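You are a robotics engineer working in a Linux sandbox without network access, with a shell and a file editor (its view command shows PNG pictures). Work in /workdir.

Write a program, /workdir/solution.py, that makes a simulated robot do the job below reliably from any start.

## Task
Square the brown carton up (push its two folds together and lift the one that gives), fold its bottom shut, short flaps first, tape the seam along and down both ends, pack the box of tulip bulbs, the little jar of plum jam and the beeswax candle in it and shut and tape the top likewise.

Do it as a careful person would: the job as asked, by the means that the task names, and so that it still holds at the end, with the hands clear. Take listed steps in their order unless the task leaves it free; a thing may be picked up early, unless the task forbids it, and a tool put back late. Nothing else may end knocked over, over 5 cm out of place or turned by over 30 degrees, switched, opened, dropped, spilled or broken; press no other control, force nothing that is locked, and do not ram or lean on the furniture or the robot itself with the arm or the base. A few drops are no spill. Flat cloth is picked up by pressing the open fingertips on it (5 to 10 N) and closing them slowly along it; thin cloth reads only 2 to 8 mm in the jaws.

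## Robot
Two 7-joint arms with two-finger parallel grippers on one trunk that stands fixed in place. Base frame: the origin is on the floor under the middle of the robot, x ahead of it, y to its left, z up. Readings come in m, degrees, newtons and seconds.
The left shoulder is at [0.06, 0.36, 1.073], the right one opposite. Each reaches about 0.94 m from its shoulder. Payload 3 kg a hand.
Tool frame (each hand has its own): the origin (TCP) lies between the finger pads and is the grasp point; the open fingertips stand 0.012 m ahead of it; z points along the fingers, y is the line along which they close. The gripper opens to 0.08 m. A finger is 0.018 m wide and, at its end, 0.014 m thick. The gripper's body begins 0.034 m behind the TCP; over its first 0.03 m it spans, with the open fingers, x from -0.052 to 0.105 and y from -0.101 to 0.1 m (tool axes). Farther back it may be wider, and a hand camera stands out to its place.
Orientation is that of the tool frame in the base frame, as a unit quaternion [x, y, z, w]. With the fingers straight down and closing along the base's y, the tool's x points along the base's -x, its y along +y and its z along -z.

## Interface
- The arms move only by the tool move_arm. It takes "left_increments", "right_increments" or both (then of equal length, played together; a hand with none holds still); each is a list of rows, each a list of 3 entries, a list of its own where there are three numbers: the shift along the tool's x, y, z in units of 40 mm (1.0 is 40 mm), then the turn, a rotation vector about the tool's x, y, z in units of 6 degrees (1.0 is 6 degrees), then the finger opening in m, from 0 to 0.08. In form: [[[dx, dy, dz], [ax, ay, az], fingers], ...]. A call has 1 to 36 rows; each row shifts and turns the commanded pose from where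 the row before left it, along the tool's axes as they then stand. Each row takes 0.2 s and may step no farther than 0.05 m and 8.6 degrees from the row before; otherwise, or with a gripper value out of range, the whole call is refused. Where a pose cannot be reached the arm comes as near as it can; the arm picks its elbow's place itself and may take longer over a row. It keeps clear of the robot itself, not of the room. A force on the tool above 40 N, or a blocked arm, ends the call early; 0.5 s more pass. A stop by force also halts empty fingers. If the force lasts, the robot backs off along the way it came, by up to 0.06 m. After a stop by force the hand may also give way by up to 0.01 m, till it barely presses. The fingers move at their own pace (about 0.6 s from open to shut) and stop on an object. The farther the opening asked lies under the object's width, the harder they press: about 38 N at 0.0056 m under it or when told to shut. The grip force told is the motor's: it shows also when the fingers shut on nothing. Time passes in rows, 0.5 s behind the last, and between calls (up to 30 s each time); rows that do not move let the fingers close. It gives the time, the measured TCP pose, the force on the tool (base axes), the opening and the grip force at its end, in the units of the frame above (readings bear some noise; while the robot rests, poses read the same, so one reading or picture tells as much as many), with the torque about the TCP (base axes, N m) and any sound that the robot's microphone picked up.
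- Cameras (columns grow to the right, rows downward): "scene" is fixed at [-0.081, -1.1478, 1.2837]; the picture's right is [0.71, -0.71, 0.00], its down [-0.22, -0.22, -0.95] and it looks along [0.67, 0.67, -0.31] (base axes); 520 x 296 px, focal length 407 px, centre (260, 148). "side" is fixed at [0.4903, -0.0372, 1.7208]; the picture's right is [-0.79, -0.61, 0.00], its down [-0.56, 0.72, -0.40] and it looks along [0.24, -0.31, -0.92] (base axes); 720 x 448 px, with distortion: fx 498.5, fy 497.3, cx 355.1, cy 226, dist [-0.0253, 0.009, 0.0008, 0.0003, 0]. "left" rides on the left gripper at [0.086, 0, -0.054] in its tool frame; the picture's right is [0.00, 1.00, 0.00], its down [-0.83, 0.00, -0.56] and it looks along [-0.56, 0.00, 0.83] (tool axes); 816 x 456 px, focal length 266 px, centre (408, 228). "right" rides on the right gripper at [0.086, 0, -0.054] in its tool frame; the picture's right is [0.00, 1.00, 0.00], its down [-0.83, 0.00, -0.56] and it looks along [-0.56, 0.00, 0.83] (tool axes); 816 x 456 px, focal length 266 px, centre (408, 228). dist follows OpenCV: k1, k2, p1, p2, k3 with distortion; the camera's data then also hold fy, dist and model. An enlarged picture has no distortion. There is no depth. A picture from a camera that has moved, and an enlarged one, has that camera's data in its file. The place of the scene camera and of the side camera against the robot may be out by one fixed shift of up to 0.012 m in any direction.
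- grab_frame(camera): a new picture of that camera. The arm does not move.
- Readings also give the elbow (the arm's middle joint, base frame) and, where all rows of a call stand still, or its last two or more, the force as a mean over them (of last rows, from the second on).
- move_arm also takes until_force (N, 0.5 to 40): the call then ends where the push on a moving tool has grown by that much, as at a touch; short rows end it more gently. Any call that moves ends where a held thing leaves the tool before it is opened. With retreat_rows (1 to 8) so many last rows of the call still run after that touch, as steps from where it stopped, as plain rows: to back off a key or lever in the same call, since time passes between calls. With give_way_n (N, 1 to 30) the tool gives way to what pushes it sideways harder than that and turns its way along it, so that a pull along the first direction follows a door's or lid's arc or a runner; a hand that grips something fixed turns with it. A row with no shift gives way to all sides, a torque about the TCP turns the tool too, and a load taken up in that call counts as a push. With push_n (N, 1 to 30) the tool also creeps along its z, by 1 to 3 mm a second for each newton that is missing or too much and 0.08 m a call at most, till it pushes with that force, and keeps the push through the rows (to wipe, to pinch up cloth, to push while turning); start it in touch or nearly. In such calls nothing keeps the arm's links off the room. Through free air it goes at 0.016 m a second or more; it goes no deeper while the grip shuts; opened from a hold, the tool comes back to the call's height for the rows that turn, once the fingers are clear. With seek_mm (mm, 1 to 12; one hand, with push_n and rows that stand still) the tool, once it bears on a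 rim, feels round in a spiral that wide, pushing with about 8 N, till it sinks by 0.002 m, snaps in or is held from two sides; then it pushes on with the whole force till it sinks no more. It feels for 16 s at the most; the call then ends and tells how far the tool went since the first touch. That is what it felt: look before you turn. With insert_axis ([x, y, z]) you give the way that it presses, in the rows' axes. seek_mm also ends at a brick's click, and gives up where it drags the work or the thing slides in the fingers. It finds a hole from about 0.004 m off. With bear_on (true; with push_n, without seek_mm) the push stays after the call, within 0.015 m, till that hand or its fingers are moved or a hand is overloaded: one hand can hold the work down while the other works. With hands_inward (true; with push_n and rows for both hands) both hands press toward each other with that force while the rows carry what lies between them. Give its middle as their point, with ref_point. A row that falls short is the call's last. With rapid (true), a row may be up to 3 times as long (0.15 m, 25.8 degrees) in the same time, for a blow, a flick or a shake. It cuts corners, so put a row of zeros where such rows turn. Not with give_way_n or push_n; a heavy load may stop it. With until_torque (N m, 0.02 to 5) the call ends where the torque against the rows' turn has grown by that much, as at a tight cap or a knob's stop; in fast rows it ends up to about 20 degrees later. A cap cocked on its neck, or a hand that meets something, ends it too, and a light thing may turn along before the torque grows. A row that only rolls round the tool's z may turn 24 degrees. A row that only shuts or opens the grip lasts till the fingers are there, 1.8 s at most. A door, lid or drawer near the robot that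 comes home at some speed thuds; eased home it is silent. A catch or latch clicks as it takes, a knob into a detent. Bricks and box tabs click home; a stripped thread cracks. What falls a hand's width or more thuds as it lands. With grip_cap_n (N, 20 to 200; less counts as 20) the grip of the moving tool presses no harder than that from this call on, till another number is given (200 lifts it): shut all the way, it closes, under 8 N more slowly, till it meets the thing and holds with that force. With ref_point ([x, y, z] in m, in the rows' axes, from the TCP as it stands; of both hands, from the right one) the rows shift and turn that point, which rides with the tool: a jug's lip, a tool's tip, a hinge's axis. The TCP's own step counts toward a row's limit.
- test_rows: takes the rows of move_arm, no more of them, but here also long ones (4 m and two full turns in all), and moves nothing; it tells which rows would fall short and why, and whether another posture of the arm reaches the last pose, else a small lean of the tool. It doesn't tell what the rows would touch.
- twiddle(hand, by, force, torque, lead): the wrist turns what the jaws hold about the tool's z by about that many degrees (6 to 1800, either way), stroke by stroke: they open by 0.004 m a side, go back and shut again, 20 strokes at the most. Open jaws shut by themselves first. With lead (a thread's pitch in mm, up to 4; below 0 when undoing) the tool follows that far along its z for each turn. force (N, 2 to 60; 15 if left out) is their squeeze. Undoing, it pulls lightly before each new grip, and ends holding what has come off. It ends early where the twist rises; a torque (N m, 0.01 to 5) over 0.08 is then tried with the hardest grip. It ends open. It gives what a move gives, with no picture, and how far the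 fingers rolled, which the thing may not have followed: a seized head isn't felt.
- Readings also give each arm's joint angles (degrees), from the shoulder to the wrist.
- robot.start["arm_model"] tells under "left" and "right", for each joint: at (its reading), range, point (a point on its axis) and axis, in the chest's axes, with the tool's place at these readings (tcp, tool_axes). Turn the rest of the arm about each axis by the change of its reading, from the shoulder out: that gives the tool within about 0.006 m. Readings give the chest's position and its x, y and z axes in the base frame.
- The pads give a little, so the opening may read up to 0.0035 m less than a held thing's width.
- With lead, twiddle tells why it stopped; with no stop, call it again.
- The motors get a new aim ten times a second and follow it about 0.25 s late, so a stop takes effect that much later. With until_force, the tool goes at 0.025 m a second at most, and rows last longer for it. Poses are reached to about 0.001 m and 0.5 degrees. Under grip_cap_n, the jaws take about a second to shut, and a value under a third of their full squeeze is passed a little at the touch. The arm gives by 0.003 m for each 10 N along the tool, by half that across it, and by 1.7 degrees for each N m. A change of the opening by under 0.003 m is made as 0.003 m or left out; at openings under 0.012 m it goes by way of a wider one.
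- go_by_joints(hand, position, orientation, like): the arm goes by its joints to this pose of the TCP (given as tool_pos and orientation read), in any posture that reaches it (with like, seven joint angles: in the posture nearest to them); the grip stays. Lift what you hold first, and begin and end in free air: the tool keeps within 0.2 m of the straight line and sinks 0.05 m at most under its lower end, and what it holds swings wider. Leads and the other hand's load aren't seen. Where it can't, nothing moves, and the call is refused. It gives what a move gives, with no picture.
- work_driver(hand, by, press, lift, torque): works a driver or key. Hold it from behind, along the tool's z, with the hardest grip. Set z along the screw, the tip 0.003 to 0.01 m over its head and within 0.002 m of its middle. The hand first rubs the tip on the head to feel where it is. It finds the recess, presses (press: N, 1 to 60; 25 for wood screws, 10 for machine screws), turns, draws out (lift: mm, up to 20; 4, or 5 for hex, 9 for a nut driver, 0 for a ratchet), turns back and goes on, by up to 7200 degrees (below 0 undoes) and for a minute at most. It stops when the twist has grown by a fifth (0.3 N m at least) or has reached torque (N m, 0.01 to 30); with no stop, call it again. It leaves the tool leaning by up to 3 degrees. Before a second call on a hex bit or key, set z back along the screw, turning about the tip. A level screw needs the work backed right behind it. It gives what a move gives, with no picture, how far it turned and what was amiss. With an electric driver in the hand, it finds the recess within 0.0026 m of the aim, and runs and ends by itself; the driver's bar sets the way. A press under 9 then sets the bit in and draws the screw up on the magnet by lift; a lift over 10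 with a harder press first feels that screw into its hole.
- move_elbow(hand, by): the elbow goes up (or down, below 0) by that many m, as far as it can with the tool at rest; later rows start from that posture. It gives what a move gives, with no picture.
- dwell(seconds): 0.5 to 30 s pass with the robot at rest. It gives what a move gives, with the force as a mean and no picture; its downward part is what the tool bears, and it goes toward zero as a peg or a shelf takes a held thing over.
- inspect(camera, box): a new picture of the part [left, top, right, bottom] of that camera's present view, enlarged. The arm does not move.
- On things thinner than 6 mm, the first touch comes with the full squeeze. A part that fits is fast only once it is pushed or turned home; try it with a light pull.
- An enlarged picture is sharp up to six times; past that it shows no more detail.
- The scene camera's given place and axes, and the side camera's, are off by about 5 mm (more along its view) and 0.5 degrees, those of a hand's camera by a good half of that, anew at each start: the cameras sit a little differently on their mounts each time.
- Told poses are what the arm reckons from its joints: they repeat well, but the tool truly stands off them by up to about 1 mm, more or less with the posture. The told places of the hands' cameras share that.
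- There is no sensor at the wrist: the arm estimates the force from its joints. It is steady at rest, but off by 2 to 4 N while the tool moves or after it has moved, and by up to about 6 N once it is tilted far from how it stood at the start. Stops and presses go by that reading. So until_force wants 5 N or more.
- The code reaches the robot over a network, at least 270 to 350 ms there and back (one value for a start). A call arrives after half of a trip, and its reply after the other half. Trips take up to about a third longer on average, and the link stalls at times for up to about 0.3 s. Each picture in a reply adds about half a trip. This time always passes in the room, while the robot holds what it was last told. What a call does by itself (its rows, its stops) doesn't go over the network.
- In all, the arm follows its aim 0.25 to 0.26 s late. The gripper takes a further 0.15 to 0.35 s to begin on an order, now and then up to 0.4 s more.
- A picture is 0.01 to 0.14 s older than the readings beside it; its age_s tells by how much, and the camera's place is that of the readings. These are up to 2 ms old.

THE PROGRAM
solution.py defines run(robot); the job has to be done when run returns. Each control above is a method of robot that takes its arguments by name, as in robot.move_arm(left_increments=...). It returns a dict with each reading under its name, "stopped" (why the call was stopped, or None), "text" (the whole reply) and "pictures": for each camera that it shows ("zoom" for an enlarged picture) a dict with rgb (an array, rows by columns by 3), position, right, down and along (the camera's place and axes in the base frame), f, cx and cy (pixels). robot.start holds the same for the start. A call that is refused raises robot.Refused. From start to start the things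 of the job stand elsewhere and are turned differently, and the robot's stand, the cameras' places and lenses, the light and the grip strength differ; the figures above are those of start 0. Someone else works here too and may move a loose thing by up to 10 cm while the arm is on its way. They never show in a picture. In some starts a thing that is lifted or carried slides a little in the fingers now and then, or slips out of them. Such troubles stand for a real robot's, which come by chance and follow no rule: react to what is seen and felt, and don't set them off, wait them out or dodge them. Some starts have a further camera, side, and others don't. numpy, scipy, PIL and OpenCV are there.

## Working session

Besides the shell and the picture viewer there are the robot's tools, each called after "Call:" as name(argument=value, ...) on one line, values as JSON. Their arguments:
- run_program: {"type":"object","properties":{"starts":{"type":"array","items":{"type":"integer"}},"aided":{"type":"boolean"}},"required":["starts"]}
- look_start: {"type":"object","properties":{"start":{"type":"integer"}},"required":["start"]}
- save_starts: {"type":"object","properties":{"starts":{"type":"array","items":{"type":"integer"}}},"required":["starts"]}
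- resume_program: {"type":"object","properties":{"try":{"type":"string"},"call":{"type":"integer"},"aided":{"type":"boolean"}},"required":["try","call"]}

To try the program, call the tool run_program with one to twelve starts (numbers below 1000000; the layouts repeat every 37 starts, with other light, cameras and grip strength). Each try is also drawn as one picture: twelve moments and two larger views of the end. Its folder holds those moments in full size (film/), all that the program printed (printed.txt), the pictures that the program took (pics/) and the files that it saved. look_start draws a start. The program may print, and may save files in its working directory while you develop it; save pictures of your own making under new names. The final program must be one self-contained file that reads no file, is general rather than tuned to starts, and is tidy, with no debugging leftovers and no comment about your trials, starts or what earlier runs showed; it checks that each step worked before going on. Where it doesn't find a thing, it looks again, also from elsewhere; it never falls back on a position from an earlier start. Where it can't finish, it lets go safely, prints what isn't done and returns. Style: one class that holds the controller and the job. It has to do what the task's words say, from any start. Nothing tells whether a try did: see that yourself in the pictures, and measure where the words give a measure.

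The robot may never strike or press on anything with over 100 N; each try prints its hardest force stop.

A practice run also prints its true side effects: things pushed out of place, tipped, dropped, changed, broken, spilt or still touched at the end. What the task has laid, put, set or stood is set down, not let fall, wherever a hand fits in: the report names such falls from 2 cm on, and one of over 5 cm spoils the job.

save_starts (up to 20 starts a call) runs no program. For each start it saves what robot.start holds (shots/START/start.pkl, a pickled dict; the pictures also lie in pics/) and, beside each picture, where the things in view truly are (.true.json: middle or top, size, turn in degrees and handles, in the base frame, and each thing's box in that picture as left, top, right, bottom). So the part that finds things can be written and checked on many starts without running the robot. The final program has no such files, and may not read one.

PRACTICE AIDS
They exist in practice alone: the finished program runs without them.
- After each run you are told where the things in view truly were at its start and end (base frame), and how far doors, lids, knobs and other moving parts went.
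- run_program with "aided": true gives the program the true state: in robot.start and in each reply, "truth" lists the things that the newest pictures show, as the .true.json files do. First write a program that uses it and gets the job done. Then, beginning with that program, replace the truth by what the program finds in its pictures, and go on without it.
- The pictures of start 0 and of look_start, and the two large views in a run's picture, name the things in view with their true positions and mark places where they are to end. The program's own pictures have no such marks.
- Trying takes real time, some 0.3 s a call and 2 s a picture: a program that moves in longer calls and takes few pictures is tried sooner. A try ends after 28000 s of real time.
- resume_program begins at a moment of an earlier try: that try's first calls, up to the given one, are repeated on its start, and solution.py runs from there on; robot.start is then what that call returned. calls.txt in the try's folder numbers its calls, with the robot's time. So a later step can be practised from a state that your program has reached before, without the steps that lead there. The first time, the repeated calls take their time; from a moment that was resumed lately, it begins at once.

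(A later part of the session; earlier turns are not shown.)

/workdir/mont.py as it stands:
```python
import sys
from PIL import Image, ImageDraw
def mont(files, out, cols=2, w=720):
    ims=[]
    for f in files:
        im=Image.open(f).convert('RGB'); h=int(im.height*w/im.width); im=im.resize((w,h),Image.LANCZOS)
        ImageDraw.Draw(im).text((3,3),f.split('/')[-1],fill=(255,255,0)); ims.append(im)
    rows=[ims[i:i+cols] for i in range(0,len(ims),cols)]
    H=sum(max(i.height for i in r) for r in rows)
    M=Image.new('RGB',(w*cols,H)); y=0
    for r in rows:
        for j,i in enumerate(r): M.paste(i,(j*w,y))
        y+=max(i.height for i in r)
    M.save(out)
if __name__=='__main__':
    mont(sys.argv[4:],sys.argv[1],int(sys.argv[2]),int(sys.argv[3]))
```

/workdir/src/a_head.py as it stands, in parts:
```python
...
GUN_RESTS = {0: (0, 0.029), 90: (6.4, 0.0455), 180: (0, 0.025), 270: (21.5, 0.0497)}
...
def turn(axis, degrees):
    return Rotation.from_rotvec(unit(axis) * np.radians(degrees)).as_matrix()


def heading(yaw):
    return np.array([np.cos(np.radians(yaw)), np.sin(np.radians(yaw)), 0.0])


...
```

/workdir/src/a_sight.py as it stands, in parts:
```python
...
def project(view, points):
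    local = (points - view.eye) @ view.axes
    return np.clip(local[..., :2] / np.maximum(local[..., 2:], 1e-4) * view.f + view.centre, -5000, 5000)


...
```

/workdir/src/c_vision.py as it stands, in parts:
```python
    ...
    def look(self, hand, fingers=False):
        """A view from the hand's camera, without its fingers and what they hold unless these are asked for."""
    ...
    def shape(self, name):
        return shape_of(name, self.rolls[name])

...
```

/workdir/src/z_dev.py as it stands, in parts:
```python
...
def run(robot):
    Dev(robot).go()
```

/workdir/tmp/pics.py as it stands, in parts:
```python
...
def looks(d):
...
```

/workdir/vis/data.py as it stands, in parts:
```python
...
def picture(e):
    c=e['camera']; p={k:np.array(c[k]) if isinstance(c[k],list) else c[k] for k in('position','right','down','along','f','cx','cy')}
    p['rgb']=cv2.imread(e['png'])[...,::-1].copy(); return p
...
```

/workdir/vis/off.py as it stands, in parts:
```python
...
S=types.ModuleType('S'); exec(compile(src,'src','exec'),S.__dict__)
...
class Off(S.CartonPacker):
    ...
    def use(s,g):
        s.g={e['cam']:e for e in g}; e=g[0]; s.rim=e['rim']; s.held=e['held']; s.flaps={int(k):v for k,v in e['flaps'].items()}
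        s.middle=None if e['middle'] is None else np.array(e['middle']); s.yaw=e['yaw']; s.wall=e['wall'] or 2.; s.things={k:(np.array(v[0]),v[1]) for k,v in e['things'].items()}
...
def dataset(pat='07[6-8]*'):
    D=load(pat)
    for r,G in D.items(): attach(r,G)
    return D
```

Call:
run_program(starts=[19,20,22,23,24], aided=true)

```text
start 19: the program ran to its end; ended at 180 s after 75 calls; force stops 0; side effects: none; picture: runs/087_start19/film.png
truly, at the start (base frame, m): brown carton middle [0.69, -0.28, 0.772], turned -90.0 degrees; box of tulip bulbs middle [0.607, -0.057, 0.791], turned 13.0 degrees; brown carton inside top [0.648, -0.28, 0.843], turned -90.0 degrees; little jar of plum jam middle [0.69, -0.595, 0.804], turned -90.0 degrees; beeswax candle middle [0.73, -0.1, 0.797], turned -90.0 degrees; brown carton back bottom flap middle [0.607, -0.42, 0.781], turned to 0.0 degrees (shut 90.0, open 0.0); brown carton back wall middle [0.69, -0.42, 0.781], turned to 178.0 degrees (shut 90.0, open 0.0); brown carton front bottom flap middle [0.607, -0.28, 0.772], turned to 0.0 degrees (shut 90.0, open 0.0); brown carton left bottom flap middle [0.611, -0.25, 0.778], turned to 0.0 degrees (shut 90.0, open 0.0); brown carton back top flap middle [0.774, -0.42, 0.781], turned to 0.0 degrees (shut 90.0, open 0.0); brown carton left wall middle [0.69, -0.25, 0.778], turned to 2.0 degrees (shut 90.0, open 0.0); arm rest board middle [0.635, -0.525, 0.66], turned 180.0 degrees; teal tape gun middle [0.731, -0.725, 0.799], turned 0.0 degrees; brown carton left top flap middle [0.77, -0.25, 0.778], turned to 0.0 degrees (shut 90.0, open 0.0); checked napkin middle [0.969, 0.016, 0.807], its own corners [[1.05, -0.079, 0.783], [0.895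, 0.055, 0.775], [1.008, 0.097, 0.775], [1.03, 0.073, 0.775]], 23% lying open
truly, at the end (base frame, m): brown carton middle [0.69, -0.28, 0.772], turned -90.0 degrees; box of tulip bulbs middle [0.607, -0.057, 0.791], turned 13.0 degrees; brown carton inside top [0.648, -0.28, 0.843], turned -90.0 degrees; little jar of plum jam middle [0.69, -0.595, 0.804], turned -90.0 degrees; beeswax candle middle [0.73, -0.1, 0.797], turned -90.0 degrees; teal tape gun middle [0.731, -0.725, 0.799], turned 0.0 degrees; brown carton right bottom flap middle [0.611, -0.45, 0.774], turned to -0.0 degrees (shut 90.0, open 0.0); brown carton right wall middle [0.69, -0.45, 0.774], turned to 2.0 degrees (shut 90.0, open 0.0); brown carton back bottom flap middle [0.607, -0.42, 0.781], turned to 0.0 degrees (shut 90.0, open 0.0); brown carton back wall middle [0.69, -0.42, 0.781], turned to 178.0 degrees (shut 90.0, open 0.0); brown carton back top flap middle [0.774, -0.42, 0.781], turned to 0.0 degrees (shut 90.0, open 0.0)
truly, parts that move: brown carton back bottom flap turns from 90 (shut) to 0 (open) degrees: 0 at the start, 0 to 0 on the way, 0 at the end; brown carton back wall turns from 90 (shut) to 0 (open) degrees: 178 at the start, 178 to 178 on the way, 178 at the end; brown carton front bottom flap turns from 90 (shut) to 0 (open) degrees: 0 at the start, 0 to 0 on the way, 0 at the end; brown carton left bottom flap turns from 90 (shut) to 0 (open) degrees: 0 at the start, 0 to 0 on the way, 0 at the end; brown carton back top flap turns from 90 (shut) to 0 (open) degrees: 0 at the start, 0 to 0 on the way, 0 at the end; brown carton left wall turns from 90 (shut) to 0 (open) degrees: 2 at the start, 2 to 2 on the way, 2 at the end; brown carton left top flap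 turns from 90 (shut) to 0 (open) degrees: 0 at the start, 0 to 0 on the way, 0 at the end; brown carton front top flap turns from 90 (shut) to 0 (open) degrees: 0 at the start, 0 to 0 on the way, 0 at the end
Trying to find the things: could not find the jar of plum jam
Trying to find the things: could not find the jar of plum jam
Trying to find the things: could not find the jar of plum jam
Trying to find the things: could not find the jar of plum jam
Trying to find the things: could not find the jar of plum jam
Trying to find the things: could not find the jar of plum jam

start 20: the program ran to its end; ended at 619 s after 232 calls; force stops 0; side effects: none; picture: runs/087_start20/film.png
truly, at the start (base frame, m): brown carton middle [0.714, -0.287, 0.772], turned -59.0 degrees; box of tulip bulbs middle [0.614, -0.036, 0.791], turned 52.0 degrees; brown carton inside top [0.678, -0.309, 0.843], turned -59.0 degrees; little jar of plum jam middle [0.681, -0.541, 0.804], turned -93.0 degrees; beeswax candle middle [0.735, -0.047, 0.797], turned -108.0 degrees; brown carton left top flap middle [0.767, -0.219, 0.778], turned to 0.0 degrees (shut 90.0, open 0.0); brown carton front bottom flap middle [0.642, -0.33, 0.772], turned to 0.0 degrees (shut 90.0, open 0.0); brown carton left bottom flap middle [0.63, -0.302, 0.778], turned to 0.0 degrees (shut 90.0, open 0.0); brown carton left wall middle [0.698, -0.261, 0.778], turned to 2.0 degrees (shut 90.0, open 0.0); brown carton back bottom flap middle [0.715, -0.45, 0.781], turned to 0.0 degrees (shut 90.0, open 0.0); brown carton front top flap middle [0.786, -0.243, 0.772], turned to 0.0 degrees (shut 90.0, open 0.0); brown carton right bottom flap middle [0.734, -0.473, 0.774], turned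 to -0.0 degrees (shut 90.0, open 0.0); checked napkin middle [0.969, 0.066, 0.807], its own corners [[1.05, -0.029, 0.783], [0.895, 0.105, 0.775], [1.008, 0.147, 0.775], [1.03, 0.123, 0.775]], 23% lying open; brown carton back wall middle [0.787, -0.406, 0.781], turned to 178.0 degrees (shut 90.0, open 0.0); linen tray middle [0.99, 0.065, 0.781], turned -90.0 degrees; arm rest board middle [0.635, -0.475, 0.66], turned 180.0 degrees
truly, at the end (base frame, m): brown carton middle [0.595, -0.197, 0.889], turned -19.0 degrees; box of tulip bulbs middle [0.58, -0.589, 0.791], turned -90.0 degrees; brown carton inside top [0.618, -0.129, 0.931], turned -19.0 degrees; little jar of plum jam middle [0.681, -0.541, 0.804], turned -93.0 degrees; beeswax candle middle [0.611, -0.5, 0.797], turned -133.0 degrees; brown carton back bottom flap middle [0.639, -0.088, 0.962], turned to 46.0 degrees (shut 90.0, open 0.0); brown carton back wall middle [0.648, -0.063, 0.889], turned to 92.8 degrees (shut 90.0, open 0.0); brown carton left bottom flap middle [0.558, -0.11, 0.934], turned to 88.7 degrees (shut 90.0, open 0.0); brown carton front bottom flap middle [0.604, -0.17, 0.959], turned to 52.9 degrees (shut 90.0, open 0.0); brown carton right bottom flap middle [0.684, -0.15, 0.934], turned to 88.5 degrees (shut 90.0, open 0.0); brown carton left wall middle [0.525, -0.097, 0.889], turned to 87.2 degrees (shut 90.0, open 0.0); brown carton back top flap middle [0.647, -0.064, 0.805], turned to 1.5 degrees (shut 90.0, open 0.0); brown carton right wall middle [0.717, -0.163, 0.889], turned to 87.2 degrees (shut 90.0, open 0.0); brown carton left top flap middle [0.525, -0.097, 0.809], turned to 0.4 degrees (shut 90.0, open 0.0); brown carton right top flap middle [0.717,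 -0.163, 0.809], turned to -0.0 degrees (shut 90.0, open 0.0); brown carton front top flap middle [0.595, -0.197, 0.805], turned to 0.1 degrees (shut 90.0, open 0.0)
truly, parts that move: brown carton left top flap turns from 90 (shut) to 0 (open) degrees: 0 at the start, 0 to 0.4 on the way, 0.4 at the end; brown carton front bottom flap turns from 90 (shut) to 0 (open) degrees: 0 at the start, -0.4 to 90.4 on the way, 52.9 at the end; brown carton left bottom flap turns from 90 (shut) to 0 (open) degrees: 0 at the start, 0 to 130.1 on the way, 88.7 at the end; brown carton left wall turns from 90 (shut) to 0 (open) degrees: 2 at the start, 2 to 135 on the way, 87.2 at the end; brown carton back bottom flap turns from 90 (shut) to 0 (open) degrees: 0 at the start, -2.9 to 90.3 on the way, 46 at the end; brown carton front top flap turns from 90 (shut) to 0 (open) degrees: 0 at the start, 0 to 5.1 on the way, 0.1 at the end; brown carton right bottom flap turns from 90 (shut) to 0 (open) degrees: -0 at the start, -0 to 133.9 on the way, 88.5 at the end; brown carton back wall turns from 90 (shut) to 0 (open) degrees: 178 at the start, 45 to 178 on the way, 92.8 at the end
Trying to clear the work area: stopped in row 5 (right hand): the held thing left the tool; the commanded pose is now the measured one
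Trying to drop 0: staged drop
Trying to drop 0: could not find the tape gun
Trying to drop 0: could not find the tape gun
Trying to drop 0: could not find the tape gun
Trying to drop 0: could not find the tape gun
Trying to drop 0: could not find the tape gun

start 22: the program ran to its end; ended at 528 s after 208 calls; force stops 0; side effects: none; picture: runs/087_start22/film.png
truly, at the start (base frame, m): brown carton middle [0.683, -0.243, 0.772], turned -75.0 degrees; box of tulip bulbs middle [0.602, -0.079, 0.791], turned 14.0 degrees; brown carton inside top [0.643, -0.254, 0.843], turned -75.0 degrees; little jar of plum jam middle [0.676, -0.541, 0.804], turned -85.0 degrees; beeswax candle middle [0.715, -0.053, 0.797], turned -81.0 degrees; brown carton left bottom flap middle [0.598, -0.235, 0.778], turned to 0.0 degrees (shut 90.0, open 0.0); brown carton back bottom flap middle [0.639, -0.4, 0.781], turned to 0.0 degrees (shut 90.0, open 0.0); brown carton right bottom flap middle [0.651, -0.428, 0.774], turned to -0.0 degrees (shut 90.0, open 0.0); brown carton left wall middle [0.676, -0.214, 0.778], turned to 2.0 degrees (shut 90.0, open 0.0); brown carton front bottom flap middle [0.603, -0.265, 0.772], turned to 0.0 degrees (shut 90.0, open 0.0); brown carton left top flap middle [0.753, -0.193, 0.778], turned to 0.0 degrees (shut 90.0, open 0.0); brown carton back wall middle [0.72, -0.378, 0.781], turned to 178.0 degrees (shut 90.0, open 0.0); brown carton right wall middle [0.728, -0.408, 0.774], turned to 2.0 degrees (shut 90.0, open 0.0); brown carton front top flap middle [0.764, -0.221, 0.772], turned to 0.0 degrees (shut 90.0, open 0.0)
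truly, at the end (base frame, m): brown carton middle [0.601, -0.205, 0.889], turned -18.0 degrees; box of tulip bulbs middle [0.79, -0.54, 0.791], turned 45.0 degrees; brown carton inside top [0.623, -0.137, 0.931], turned -18.0 degrees; little jar of plum jam middle [0.676, -0.541, 0.804], turned -85.0 degrees; beeswax candle middle [0.59, -0.57, 0.797], turned -66.0 degrees; teal tape gun middle [0.911, -0.305, 0.799], turned 88.0 degrees; brown carton right wall middle [0.723, -0.169, 0.889], turned to 87.3 degrees (shut 90.0, open 0.0); carton leaflet middle [1.066, -0.287, 0.903], turned -93.0 degrees; brown carton right bottom flap middle [0.69, -0.156, 0.934], turned to 88.5 degrees (shut 90.0, open 0.0); brown carton front bottom flap middle [0.61, -0.178, 0.959], turned to 52.8 degrees (shut 90.0, open 0.0); brown carton right top flap middle [0.723, -0.169, 0.809], turned to 0.0 degrees (shut 90.0, open 0.0); brown carton back bottom flap middle [0.643, -0.095, 0.962], turned to 46.4 degrees (shut 90.0, open 0.0); brown carton front top flap middle [0.602, -0.204, 0.805], turned to 2.0 degrees (shut 90.0, open 0.0); brown carton left bottom flap middle [0.563, -0.119, 0.934], turned to 88.7 degrees (shut 90.0, open 0.0); brown carton back wall middle [0.651, -0.07, 0.889], turned to 92.7 degrees (shut 90.0, open 0.0)
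truly, parts that move: brown carton left bottom flap turns from 90 (shut) to 0 (open) degrees: 0 at the start, 0 to 132.4 on the way, 88.7 at the end; brown carton back bottom flap turns from 90 (shut) to 0 (open) degrees: 0 at the start, -4.1 to 90.3 on the way, 46.4 at the end; brown carton right bottom flap turns from 90 (shut) to 0 (open) degrees: -0 at the start, -0 to 130.9 on the way, 88.5 at the end; brown carton left wall turns from 90 (shut) to 0 (open) degrees: 2 at the start, 2 to 135 on the way, 87.3 at the end; brown carton front bottom flap turns from 90 (shut) to 0 (open) degrees: 0 at the start, -0.1 to 90.4 on the way, 52.8 at the end; brown carton left top flap turns from 90 (shut) to 0 (open) degrees: 0 at the start, 0 to 0 on the way, 0 at the end; brown carton back wall turns from 90 (shut) to 0 (open) degrees: 178 at the start, 45 to 178 on the way, 92.7 at the end; brown carton right wall turns from 90 (shut) to 0 (open) degrees: 2 at the start, 2 to 135 on the way, 87.3 at the end
Trying to drop 0: staged drop
Trying to drop 0: it found no way there; nothing moved
Trying to drop 0: it found no way there; nothing moved
Trying to drop 0: it found no way there; nothing moved
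Trying to drop 0: it found no way there; nothing moved
Trying to drop 0: it found no way there; nothing moved

start 23: the program ran to its end; ended at 593 s after 217 calls; force stops 0; side effects: none; picture: runs/087_start23/film.png
truly, at the start (base frame, m): brown carton middle [0.729, -0.228, 0.772], turned -67.0 degrees; box of tulip bulbs middle [0.601, 0.005, 0.791], turned -70.0 degrees; brown carton inside top [0.69, -0.245, 0.843], turned -67.0 degrees; little jar of plum jam middle [0.726, -0.522, 0.804], turned -94.0 degrees; beeswax candle middle [0.699, -0.039, 0.797], turned -84.0 degrees; brown carton left bottom flap middle [0.643, -0.232, 0.778], turned to 0.0 degrees (shut 90.0, open 0.0); brown carton front bottom flap middle [0.652, -0.261, 0.772], turned to 0.0 degrees (shut 90.0, open 0.0); brown carton back bottom flap middle [0.707, -0.39, 0.781], turned to 0.0 degrees (shut 90.0, open 0.0); brown carton right bottom flap middle [0.722, -0.416, 0.774], turned to -0.0 degrees (shut 90.0, open 0.0)
truly, at the end (base frame, m): brown carton middle [0.578, -0.153, 0.889], turned 0.0 degrees; box of tulip bulbs middle [0.599, -0.53, 0.791], turned -180.0 degrees; brown carton inside top [0.579, -0.082, 0.931], turned 0.0 degrees; little jar of plum jam middle [0.726, -0.522, 0.804], turned -94.0 degrees; beeswax candle middle [0.579, -0.66, 0.797], turned 156.0 degrees; brown carton back bottom flap middle [0.586, -0.036, 0.962], turned to 46.2 degrees (shut 90.0, open 0.0); brown carton back wall middle [0.586, -0.01, 0.889], turned to 92.8 degrees (shut 90.0, open 0.0); brown carton right bottom flap middle [0.648, -0.081, 0.934], turned to 88.5 degrees (shut 90.0, open 0.0); brown carton front bottom flap middle [0.578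, -0.125, 0.959], turned to 52.8 degrees (shut 90.0, open 0.0); brown carton left bottom flap middle [0.516, -0.083, 0.934], turned to 88.7 degrees (shut 90.0, open 0.0); brown carton right wall middle [0.684, -0.082, 0.889], turned to 87.2 degrees (shut 90.0, open 0.0); brown carton left wall middle [0.48, -0.08, 0.889], turned to 87.2 degrees (shut 90.0, open 0.0); brown carton back top flap middle [0.586, -0.011, 0.805], turned to 1.6 degrees (shut 90.0, open 0.0); brown carton right top flap middle [0.684, -0.083, 0.809], turned to -0.1 degrees (shut 90.0, open 0.0); brown carton left top flap middle [0.48, -0.08, 0.809], turned to 0.1 degrees (shut 90.0, open 0.0); brown carton front top flap middle [0.578, -0.153, 0.805], turned to 0.8 degrees (shut 90.0, open 0.0)
truly, parts that move: brown carton left bottom flap turns from 90 (shut) to 0 (open) degrees: 0 at the start, 0 to 130.6 on the way, 88.7 at the end; brown carton front bottom flap turns from 90 (shut) to 0 (open) degrees: 0 at the start, -0.1 to 90.5 on the way, 52.8 at the end; brown carton back bottom flap turns from 90 (shut) to 0 (open) degrees: 0 at the start, -5.2 to 90.3 on the way, 46.2 at the end; brown carton right bottom flap turns from 90 (shut) to 0 (open) degrees: -0 at the start, -0 to 137.2 on the way, 88.5 at the end; brown carton left wall turns from 90 (shut) to 0 (open) degrees: 2 at the start, 2 to 135 on the way, 87.2 at the end; brown carton left top flap turns from 90 (shut) to 0 (open) degrees: 0 at the start, 0 to 0.1 on the way, 0.1 at the end; brown carton back wall turns from 90 (shut) to 0 (open) degrees: 178 at the start, 45 to 178 on the way, 92.8 at the end; brown carton right wall turns from 90 (shut) to 0 (open) degrees: 2 at the start, 2 to 135 on the way, 87.2 at the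 end
Trying to drop 0: staged drop
Trying to drop 0: could not find the tape gun
Trying to drop 0: could not find the tape gun
Trying to drop 0: could not find the tape gun
Trying to drop 0: could not find the tape gun
Trying to drop 0: could not find the tape gun

start 24: the program ran to its end; ended at 581 s after 209 calls; force stops 0; side effects: none; picture: runs/087_start24/film.png
truly, at the start (base frame, m): brown carton middle [0.69, -0.23, 0.772], turned -90.0 degrees; box of tulip bulbs middle [0.602, 0.012, 0.791], turned 100.0 degrees; brown carton inside top [0.648, -0.23, 0.843], turned -90.0 degrees; little jar of plum jam middle [0.69, -0.545, 0.804], turned -90.0 degrees; beeswax candle middle [0.73, -0.05, 0.797], turned -90.0 degrees; brown carton left bottom flap middle [0.611, -0.2, 0.778], turned to 0.0 degrees (shut 90.0, open 0.0); brown carton left wall middle [0.69, -0.2, 0.778], turned to 2.0 degrees (shut 90.0, open 0.0); brown carton front bottom flap middle [0.607, -0.23, 0.772], turned to 0.0 degrees (shut 90.0, open 0.0); brown carton back bottom flap middle [0.607, -0.37, 0.781], turned to 0.0 degrees (shut 90.0, open 0.0); brown carton right bottom flap middle [0.611, -0.4, 0.774], turned to -0.0 degrees (shut 90.0, open 0.0); brown carton left top flap middle [0.77, -0.2, 0.778], turned to 0.0 degrees (shut 90.0, open 0.0); brown carton front top flap middle [0.774, -0.23, 0.772], turned to 0.0 degrees (shut 90.0, open 0.0); brown carton back wall middle [0.69, -0.37, 0.781], turned to 178.0 degrees (shut 90.0, open 0.0); brown carton right wall middle [0.69, -0.4, 0.774], turned to 2.0 degrees (shut 90.0, open 0.0)
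truly, at the end (base frame, m): brown carton middle [0.625, -0.165, 0.889], turned -6.0 degrees; box of tulip bulbs middle [0.591, -0.54, 0.791], turned 135.0 degrees; brown carton inside top [0.632, -0.093, 0.931], turned -6.0 degrees; little jar of plum jam middle [0.69, -0.545, 0.804], turned -90.0 degrees; beeswax candle middle [0.79, -0.54, 0.797], turned -165.0 degrees; brown carton back bottom flap middle [0.643, -0.048, 0.962], turned to 46.2 degrees (shut 90.0, open 0.0); brown carton back wall middle [0.645, -0.022, 0.889], turned to 92.8 degrees (shut 90.0, open 0.0); brown carton left bottom flap middle [0.569, -0.089, 0.934], turned to 88.7 degrees (shut 90.0, open 0.0); brown carton right bottom flap middle [0.701, -0.098, 0.934], turned to 88.5 degrees (shut 90.0, open 0.0); brown carton front bottom flap middle [0.628, -0.136, 0.959], turned to 52.8 degrees (shut 90.0, open 0.0); brown carton left wall middle [0.534, -0.084, 0.889], turned to 87.2 degrees (shut 90.0, open 0.0); brown carton right wall middle [0.736, -0.103, 0.889], turned to 87.2 degrees (shut 90.0, open 0.0); brown carton back top flap middle [0.645, -0.023, 0.805], turned to 1.5 degrees (shut 90.0, open 0.0); brown carton left top flap middle [0.534, -0.084, 0.809], turned to 0.0 degrees (shut 90.0, open 0.0); brown carton right top flap middle [0.736, -0.104, 0.809], turned to -0.0 degrees (shut 90.0, open 0.0); brown carton front top flap middle [0.625, -0.164, 0.805], turned to 0.4 degrees (shut 90.0, open 0.0)
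truly, parts that move: brown carton left bottom flap turns from 90 (shut) to 0 (open) degrees: 0 at the start, 0 to 133.2 on the way, 88.7 at the end; brown carton left wall turns from 90 (shut) to 0 (open) degrees: 2 at the start, 2 to 135 on the way, 87.2 at the end; brown carton front bottom flap turns from 90 (shut) to 0 (open) degrees: 0 at the start, -0.2 to 90.4 on the way, 52.8 at the end; brown carton back bottom flap turns from 90 (shut) to 0 (open) degrees: 0 at the start, -3.4 to 90.3 on the way, 46.2 at the end; brown carton right bottom flap turns from 90 (shut) to 0 (open) degrees: -0 at the start, -0 to 128.9 on the way, 88.5 at the end; brown carton left top flap turns from 90 (shut) to 0 (open) degrees: 0 at the start, 0 to 0 on the way, 0 at the end; brown carton front top flap turns from 90 (shut) to 0 (open) degrees: 0 at the start, -0.3 to 4.7 on the way, 0.4 at the end; brown carton back wall turns from 90 (shut) to 0 (open) degrees: 178 at the start, 45 to 178 on the way, 92.8 at the end
Trying to drop 0: staged drop
Trying to drop 0: could not find the tape gun
Trying to drop 0: could not find the tape gun
Trying to drop 0: could not find the tape gun
Trying to drop 0: could not find the tape gun
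Trying to drop 0: could not find the tape gun
```

```bash
cd /workdir; grep -h "SEE jar" runs/087_start19/log.txt | head -4; for n in 20 22 23 24; do ./lc 087_start$n DROP 30 170 | grep "runs\|DROP\|SEE tape gun\|JUMP" | head -6; done; python3 - <<'E'
import json,glob,subprocess
fs=[]
for n in (20,22,23,24):
    L=[json.loads(l) for l in open('runs/087_start%d/looks.jsonl'%n)]
    P=sorted(glob.glob('runs/087_start%d/pics/*.png'%n)); Z=list(zip(L,P[len(P)-len(L):]))
    i=[k for k,(l,p) in enumerate(Z) if l['cam']=='scene'][-5]
    fs+= [Z[i][1],Z[i+6][1]]
subprocess.run(['python3','mont.py','tmp/m.png','2','640']+fs)
E
```

```text
SEE jar of plum jam NONE BAD true [0.69, -0.595, 0.804] y-90.0 t0 cpu1.0
SEE jar of plum jam NONE BAD true [0.69, -0.595, 0.804] y-90.0 t0 cpu0.9
SEE jar of plum jam NONE BAD true [0.69, -0.595, 0.804] y-90.0 t0 cpu0.9
SEE jar of plum jam NONE BAD true [0.69, -0.595, 0.804] y-90.0 t0 cpu0.9
runs/087_start20 10:12
DROP out 1.57
SEE tape gun NONE BAD true [0.828, -0.266, 0.798] y-54.0 t174
SEE tape gun NONE BAD true [0.828, -0.266, 0.798] y-54.0 t174
SEE tape gun NONE BAD true [0.828, -0.266, 0.798] y-54.0 t174
SEE tape gun NONE BAD true [0.828, -0.266, 0.798] y-54.0 t174
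runs/087_start22 10:12
DROP out 2.07
SEE tape gun (909 -304) 87.5 tip0 e0.39 t0.27 ERR(-2.0 0.8) -0.5 tilt0 z29
SEE tape gun (909 -304) 87.4 tip0 e0.38 t0.28 ERR(-2.1 0.6) -0.6 tilt0 z29
runs/087_start23 10:12
DROP out 1.51
SEE tape gun NONE BAD true [0.811, -0.188, 0.797] y-85.0 t176
SEE tape gun NONE BAD true [0.811, -0.188, 0.797] y-85.0 t176
SEE tape gun NONE BAD true [0.811, -0.188, 0.797] y-85.0 t176
SEE tape gun NONE BAD true [0.811, -0.188, 0.797] y-85.0 t176
runs/087_start24 10:12
DROP out 1.49
SEE tape gun NONE BAD true [0.835, -0.183, 0.797] y22.0 t176
SEE tape gun NONE BAD true [0.835, -0.183, 0.797] y22.0 t176
SEE tape gun NONE BAD true [0.835, -0.183, 0.797] y22.0 t176
SEE tape gun NONE BAD true [0.835, -0.183, 0.797] y22.0 t176
```

View /workdir/tmp/m.png

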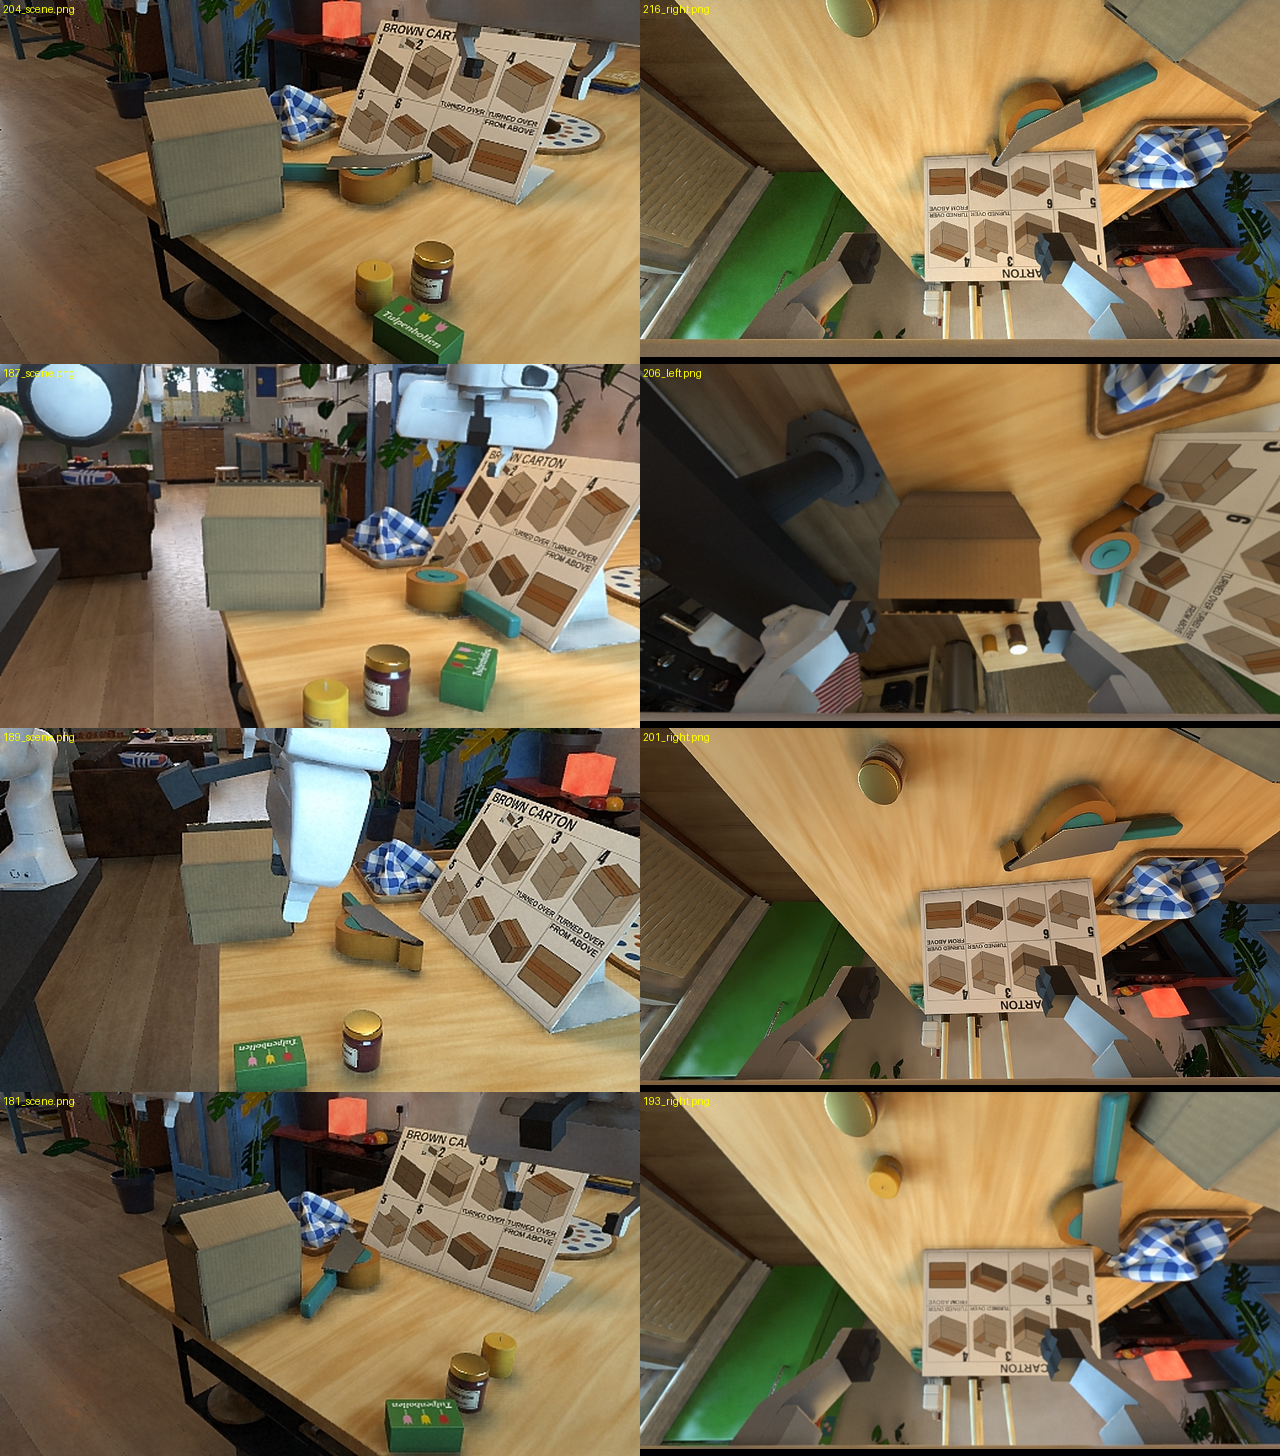

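```bash
cd /workdir && cat vis/off.py; cat tmp/pics.py; python3 - <<'E'
import json,glob
for r in ('087_start20','087_start23','087_start24','085_start14'):
    L=[json.loads(l) for l in open('runs/%s/looks.jsonl'%r)]
    t=[l['truth']['teal tape gun'] for l in L if 'teal tape gun' in l['truth']]
    print(r,{k:v for k,v in t[-1].items() if k in('centre','yaw','tilt','handles','size')})
print(t[0])
E
```

```text
"""offline harness: the solution's own vision on recorded looks"""
from data import *
import re,time,types
from scipy.spatial.transform import Rotation
src=''.join(open(f).read() for f in sorted(glob.glob('/workdir/src/[a-y]_*.py')))
S=types.ModuleType('S'); exec(compile(src,'src','exec'),S.__dict__)
al=np.array([-0.562,0,0.827]); al/=np.linalg.norm(al); rt=np.array([0,1.,0]); A0=np.column_stack([rt,np.cross(al,rt),al]); CAM=np.array([0.086,0,-0.0543])
np.set_printoptions(suppress=True,precision=1,linewidth=200)
def attach(run,G):
    """tool pose and gap of each look"""
    last={}; at={}
    for l in open('/workdir/runs/%s/log.txt'%run):
        m=re.match(r'#(\d+)',l)
        if not m: continue
        for h,p,g in re.findall(r'\|([LR]) p\(([^)]*)\) F\([^)]*\) g([-\d.]+)',l): last[h]=(np.array(p.split(),float)/1000,float(g)/1000)
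        at[int(m.group(1))]=dict(last)
    for g in G:
        for e in g:
            c=e['camera']; Rt=Rotation.from_matrix(np.column_stack([c[k] for k in('right','down','along')])@A0.T).as_matrix()
            p,gap=at[e['n']].get(e['cam'][0].upper(),(None,0.08)); q=c['position']-Rt@CAM
            if e['tool'][0] is not None: p,gap,Rt=np.array(e['tool'][0]),e['tool'][2],Rotation.from_quat(e['tool'][1]).as_matrix()
            e['lag']=0 if p is None else np.linalg.norm(p-q)
            e['pose']=(q if p is None or e['lag']>0.004 else p,Rt); e['gap']=gap
class Off(S.CartonPacker):
    def __init__(s): s.mount={h:CAM.copy() for h in S.HANDS}; s.held=None; s.things={}; s.rolls=dict.fromkeys(S.SHAPES,0); s.packed=set(); s.rim=None; s.robot=s; s.middle=None; s.wall=2.; s.flaps={}
    def use(s,g):
        s.g={e['cam']:e for e in g}; e=g[0]; s.rim=e['rim']; s.held=e['held']; s.flaps={int(k):v for k,v in e['flaps'].items()}
        s.middle=None if e['middle'] is None else np.array(e['middle']); s.yaw=e['yaw']; s.wall=e['wall'] or 2.; s.things={k:(np.array(v[0]),v[1]) for k,v in e['things'].items()}
    def grab_frame(s,camera): return {'pictures':{camera:picture(s.g[camera])}}
    def pose(s,h): return s.g[h]['pose']
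    def gap(s,h): return s.g[h]['gap']
def draw(e,view,ends,z=1,col=(0,255,255),im=None):
    if im is None: im=cv2.resize(picture(e)['rgb'],None,fx=z,fy=z,interpolation=cv2.INTER_CUBIC)
    for u in S.project(view,ends.mean(1)):
        if np.abs(u).max()<2000: cv2.circle(im,tuple(np.round(((u+.5)*z-.5)*16).astype(int)),10,col,-1,cv2.LINE_AA,4)
    return im
def dataset(pat='07[6-8]*'):
    D=load(pat)
    for r,G in D.items(): attach(r,G)
    return D
import json,glob,os,numpy as np
def looks(d):
    L=[json.loads(l) for l in open(d+'/looks.jsonl')]
    out=[]; 
    J=[(p,json.load(open(p))) for p in sorted(glob.glob(d+'/pics/*_left.json')+glob.glob(d+'/pics/*_right.json'))]
    k=0
    for l in L:
        if l['cam'] not in('left','right'): continue
        for i in range(k,len(J)):
            p,j=J[i]
            if p.endswith(l['cam']+'.json') and np.allclose(j['position'],l['position'],atol=2e-4) and not os.path.basename(p).startswith('000'):
                l['png']=p[:-4]+'png'; l['camera']=j; out.append(l); k=i+1; break
    return out
if __name__=='__main__':
    import sys
    for d in sys.argv[2:]:
        print(' '.join(l['png'] for l in looks(d) if sys.argv[1] in '>'.join(l['who'])),end=' ')
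087_start20 {'centre': [0.828, -0.266, 0.798], 'size': [0.307, 0.125, 0.058], 'yaw': -54.0, 'tilt': 174, 'handles': [[0.787, -0.18, 0.791]]}
087_start23 {'centre': [0.811, -0.188, 0.797], 'size': [0.307, 0.125, 0.058], 'yaw': -85.0, 'tilt': 176, 'handles': [[0.82, -0.093, 0.791]]}
087_start24 {'centre': [0.835, -0.183, 0.797], 'size': [0.307, 0.125, 0.058], 'yaw': 22.0, 'tilt': 176, 'handles': [[0.742, -0.201, 0.791]]}
085_start14 {'centre': [0.934, -0.298, 0.797], 'size': [0.307, 0.125, 0.058], 'yaw': -102.0, 'tilt': 176, 'handles': [[0.971, -0.21, 0.791]]}
{'name': 'teal tape gun', 'centre': [0.731, -0.675, 0.799], 'size': [0.307, 0.125, 0.058], 'yaw': 0.0, 'tilt': 0, 'foot_top_z': [0.77, 0.828], 'handles': [[0.637, -0.692, 0.799]]}
```

```bash
cd /workdir/vis && sed -i "s/sorted(glob.glob('\/workdir\/src\/\[a-y\]_\*.py'))/sorted(glob.glob('\/workdir\/src\/[a-x]_*.py'))/" off.py && cat data.py && cat > plate.py <<'E'
from off import *
S.GUN_RESTS[180]=(4.0,0.027)
ims=[]
for run in ('087_start23','087_start24','087_start20'):
    G=dataset(run)[run]; b=Off()
    best=None
    for g in G:
        for e in g:
            t=e['truth'].get('teal tape gun')
            if t and t['tilt']>170 and e['cam']=='right':
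                d=np.linalg.norm(e['camera']['position']-np.array(t['centre']))
                if best is None or d<best[0]: best=(d,e,g,t)
    d,e,g,t=best; b.use(g); b.mount['right']=np.array(e['mount']); v=b.look('right')
    # rectify to the gun's plate plane
    Rg=S.turn(S.UP,t['yaw'])@S.turn(S.heading(-90),4)@S.turn(S.heading(0),180); c=np.array(t['centre'])
    xs=np.arange(-0.17,0.17,0.00033); ys=np.arange(-0.08,0.08,0.00033); X,Y=np.meshgrid(xs,ys)
    P=c+np.dstack([X,Y,np.full_like(X,-0.029)])@Rg.T
    im=cv2.remap(picture(e)['rgb'],S.project(v,P).astype(np.float32),None,cv2.INTER_CUBIC)
    for x in np.arange(-0.16,0.17,0.02):
        u=int((x+0.17)/0.00033); cv2.line(im,(u,0),(u,im.shape[0]),(255,255,255) if abs(x)<1e-6 else (0,0,160),1); cv2.putText(im,'%d'%round(x*1000),(u+2,12),0,0.4,(255,255,255))
    for y in np.arange(-0.06,0.07,0.02):
        u=int((y+0.08)/0.00033); cv2.line(im,(0,u),(im.shape[1],u),(0,0,160),1); cv2.putText(im,'%d'%round(y*1000),(2,u-2),0,0.4,(255,255,255))
    ims.append(im)
cv2.imwrite('/workdir/tmp/m.png',np.vstack(ims[:2])[...,::-1])
E
OMP_NUM_THREADS=1 python3 plate.py
```

```text
import sys,os,glob,pickle,json,numpy as np,cv2
sys.path.insert(0,'/workdir/tmp'); sys.path.insert(0,'/workdir')
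from pics import looks
def wrap(d,p=360): return (d+p/2)%p-p/2
def hd(y): return np.array([np.cos(np.radians(y)),np.sin(np.radians(y)),0])
TN={"box of tulip bulbs":"box of tulip bulbs","jar of plum jam":"little jar of plum jam","beeswax candle":"beeswax candle","tape gun":"teal tape gun"}
def picture(e):
    c=e['camera']; p={k:np.array(c[k]) if isinstance(c[k],list) else c[k] for k in('position','right','down','along','f','cx','cy')}
    p['rgb']=cv2.imread(e['png'])[...,::-1].copy(); return p
def true_carton(T,rim,yaw0):
    """x,y,yaw,wall,flaps"""
    try:
        if rim is None:
            c=T["brown carton inside"]; y=c["yaw"]
            F=T["brown carton front bottom flap"]; ax=F["axis"]; y2=y+wrap(np.degrees(np.arctan2(ax[1],ax[0]))-y,180); y=(y+y2)/2
            m=np.array([*T["brown carton"]["centre"][:2],0.77])+0.07*hd(y)
            w=(T.get("brown carton left wall") or T["brown carton right wall"])["now"]
            return np.array([m[0],m[1],y,w])
        e="top" if rim<0.12 else "bottom"
        F=[T["brown carton %s %s flap"%(k,e)] for k in("left","right","front","back")]
        P=np.array([t["pivot"] for t in F]); m=P.mean(0); d=P[1]-P[0]
        y=yaw0+wrap(np.degrees(np.arctan2(d[1],d[0]))-yaw0,180); d=P[3]-P[2]; w=(np.degrees(np.arctan2(d[1],d[0]))-y)%180
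        fl={}
        for t,p in zip(F,P):
            d=p-m; fl[int(round((np.degrees(np.arctan2(d[1],d[0]))-y)/90)%4)*90]=t["now"]
        return np.array([m[0],m[1],y,w]+[fl[k] for k in(0,90,180,270)])
    except KeyError: return None
def groups(run):
    """looks taken together"""
    L=looks(run); G=[]; T={}
    for e in L:
        if G and G[-1][-1]['n']==e['n']-1 and G[-1][-1]['who']==e['who']: G[-1].append(e)
        else: G.append([e])
    for g in G:
        t={}
        for e in g: t.update(e['truth'])
        T=dict(T); T.update(t)
        for e in g: e['T']=T; e['Tnow']=t; e['run']=run
    return G
def runs(pat='07[3-8]*'): return sorted(d for d in glob.glob('/workdir/runs/'+pat) if os.path.exists(d+'/looks.jsonl'))
def load(pat='07[3-8]*'):
    out={}
    for r in runs(pat):
        f=r+'/groups.pkl'
        if not os.path.exists(f): pickle.dump(groups(r),open(f,'wb'))
        out[os.path.basename(r)]=pickle.load(open(f,'rb'))
    return out
if __name__=='__main__':
    for k,G in load().items(): print(k,len(G),G[0][0]['n'] if G else None, G[0][0]['who'] if G else '')Traceback (most recent call last):
  File "/workdir/vis/plate.py", line 13, in <module>
    d,e,g,t=best; b.use(g); b.mount['right']=np.array(e['mount']); v=b.look('right')
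    ^^^^^^^
TypeError: cannot unpack non-iterable NoneType object
```

View /workdir/tmp/m.png

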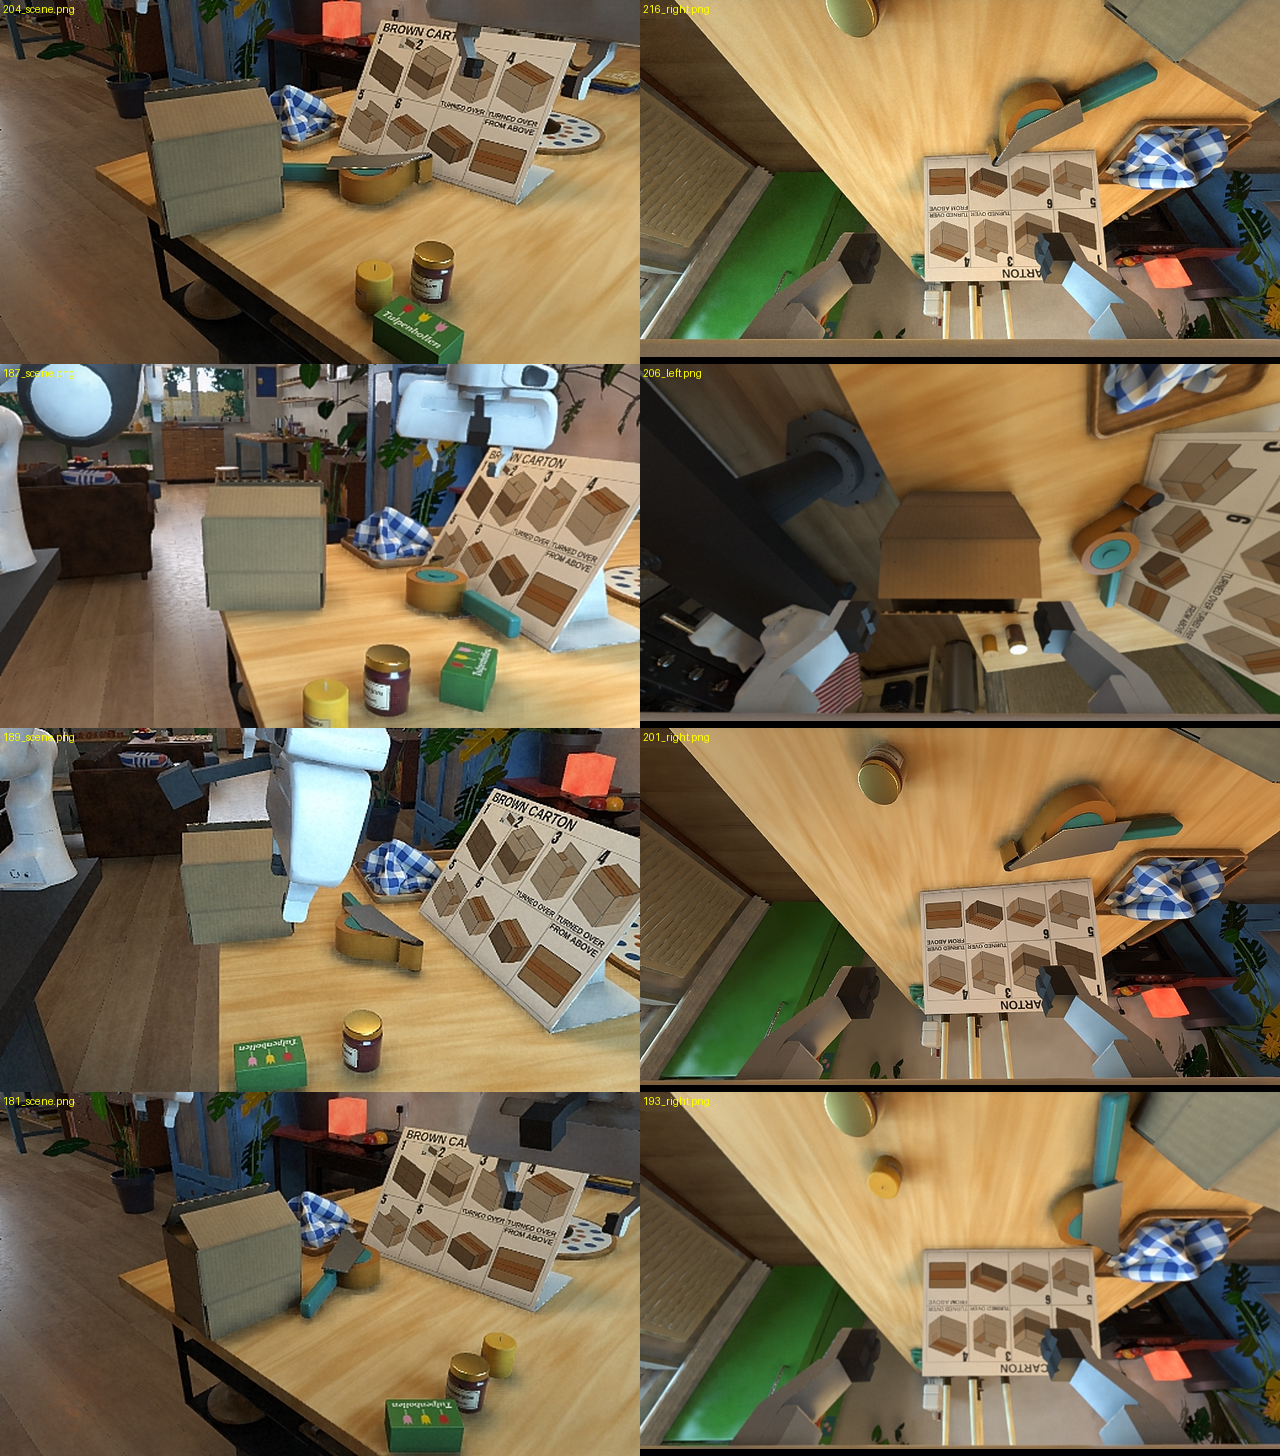

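```bash
cd /workdir/vis && sed -i "s/t=e\['truth'\].get('teal tape gun')/t=e['T'].get('teal tape gun')/" plate.py && python3 - <<'E'
from off import *
for run in ('087_start23',):
    G=dataset(run)[run]; print(len(G),[ (g[0]['n'],g[0]['T'].get('teal tape gun',{}).get('tilt')) for g in G][-8:])
    import json; print(sum(1 for l in open('/workdir/runs/%s/looks.jsonl'%run)), len(glob.glob('/workdir/runs/%s/pics/*.png'%run)))
E
ls /workdir/runs/087_start23/pics | tail -4; ls /workdir/runs/087_start23/pics | head -30 | tr '\n' ' '
```

```text
44 [(189, 176), (192, 176), (195, 176), (198, 176), (204, 176), (207, 176), (210, 176), (213, 176)]
81 85
252_right.json
252_right.png
253_scene.json
253_scene.png
000_left.json 000_left.png 000_right.json 000_right.png 000_scene.json 000_scene.png 000_side.json 000_side.png 002_left.json 002_left.png 003_right.json 003_right.png 004_left.json 004_left.png 005_right.json 005_right.png 010_right.json 010_right.png 013_right.json 013_right.png 025_right.json 025_right.png 028_right.json 028_right.png 030_right.json 030_right.png 042_right.json 042_right.png 045_right.json 045_right.png 
```

```bash
cd /workdir/vis && rm -f ../tmp/m.png && OMP_NUM_THREADS=1 python3 plate.py
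```

```text
(no output)
```

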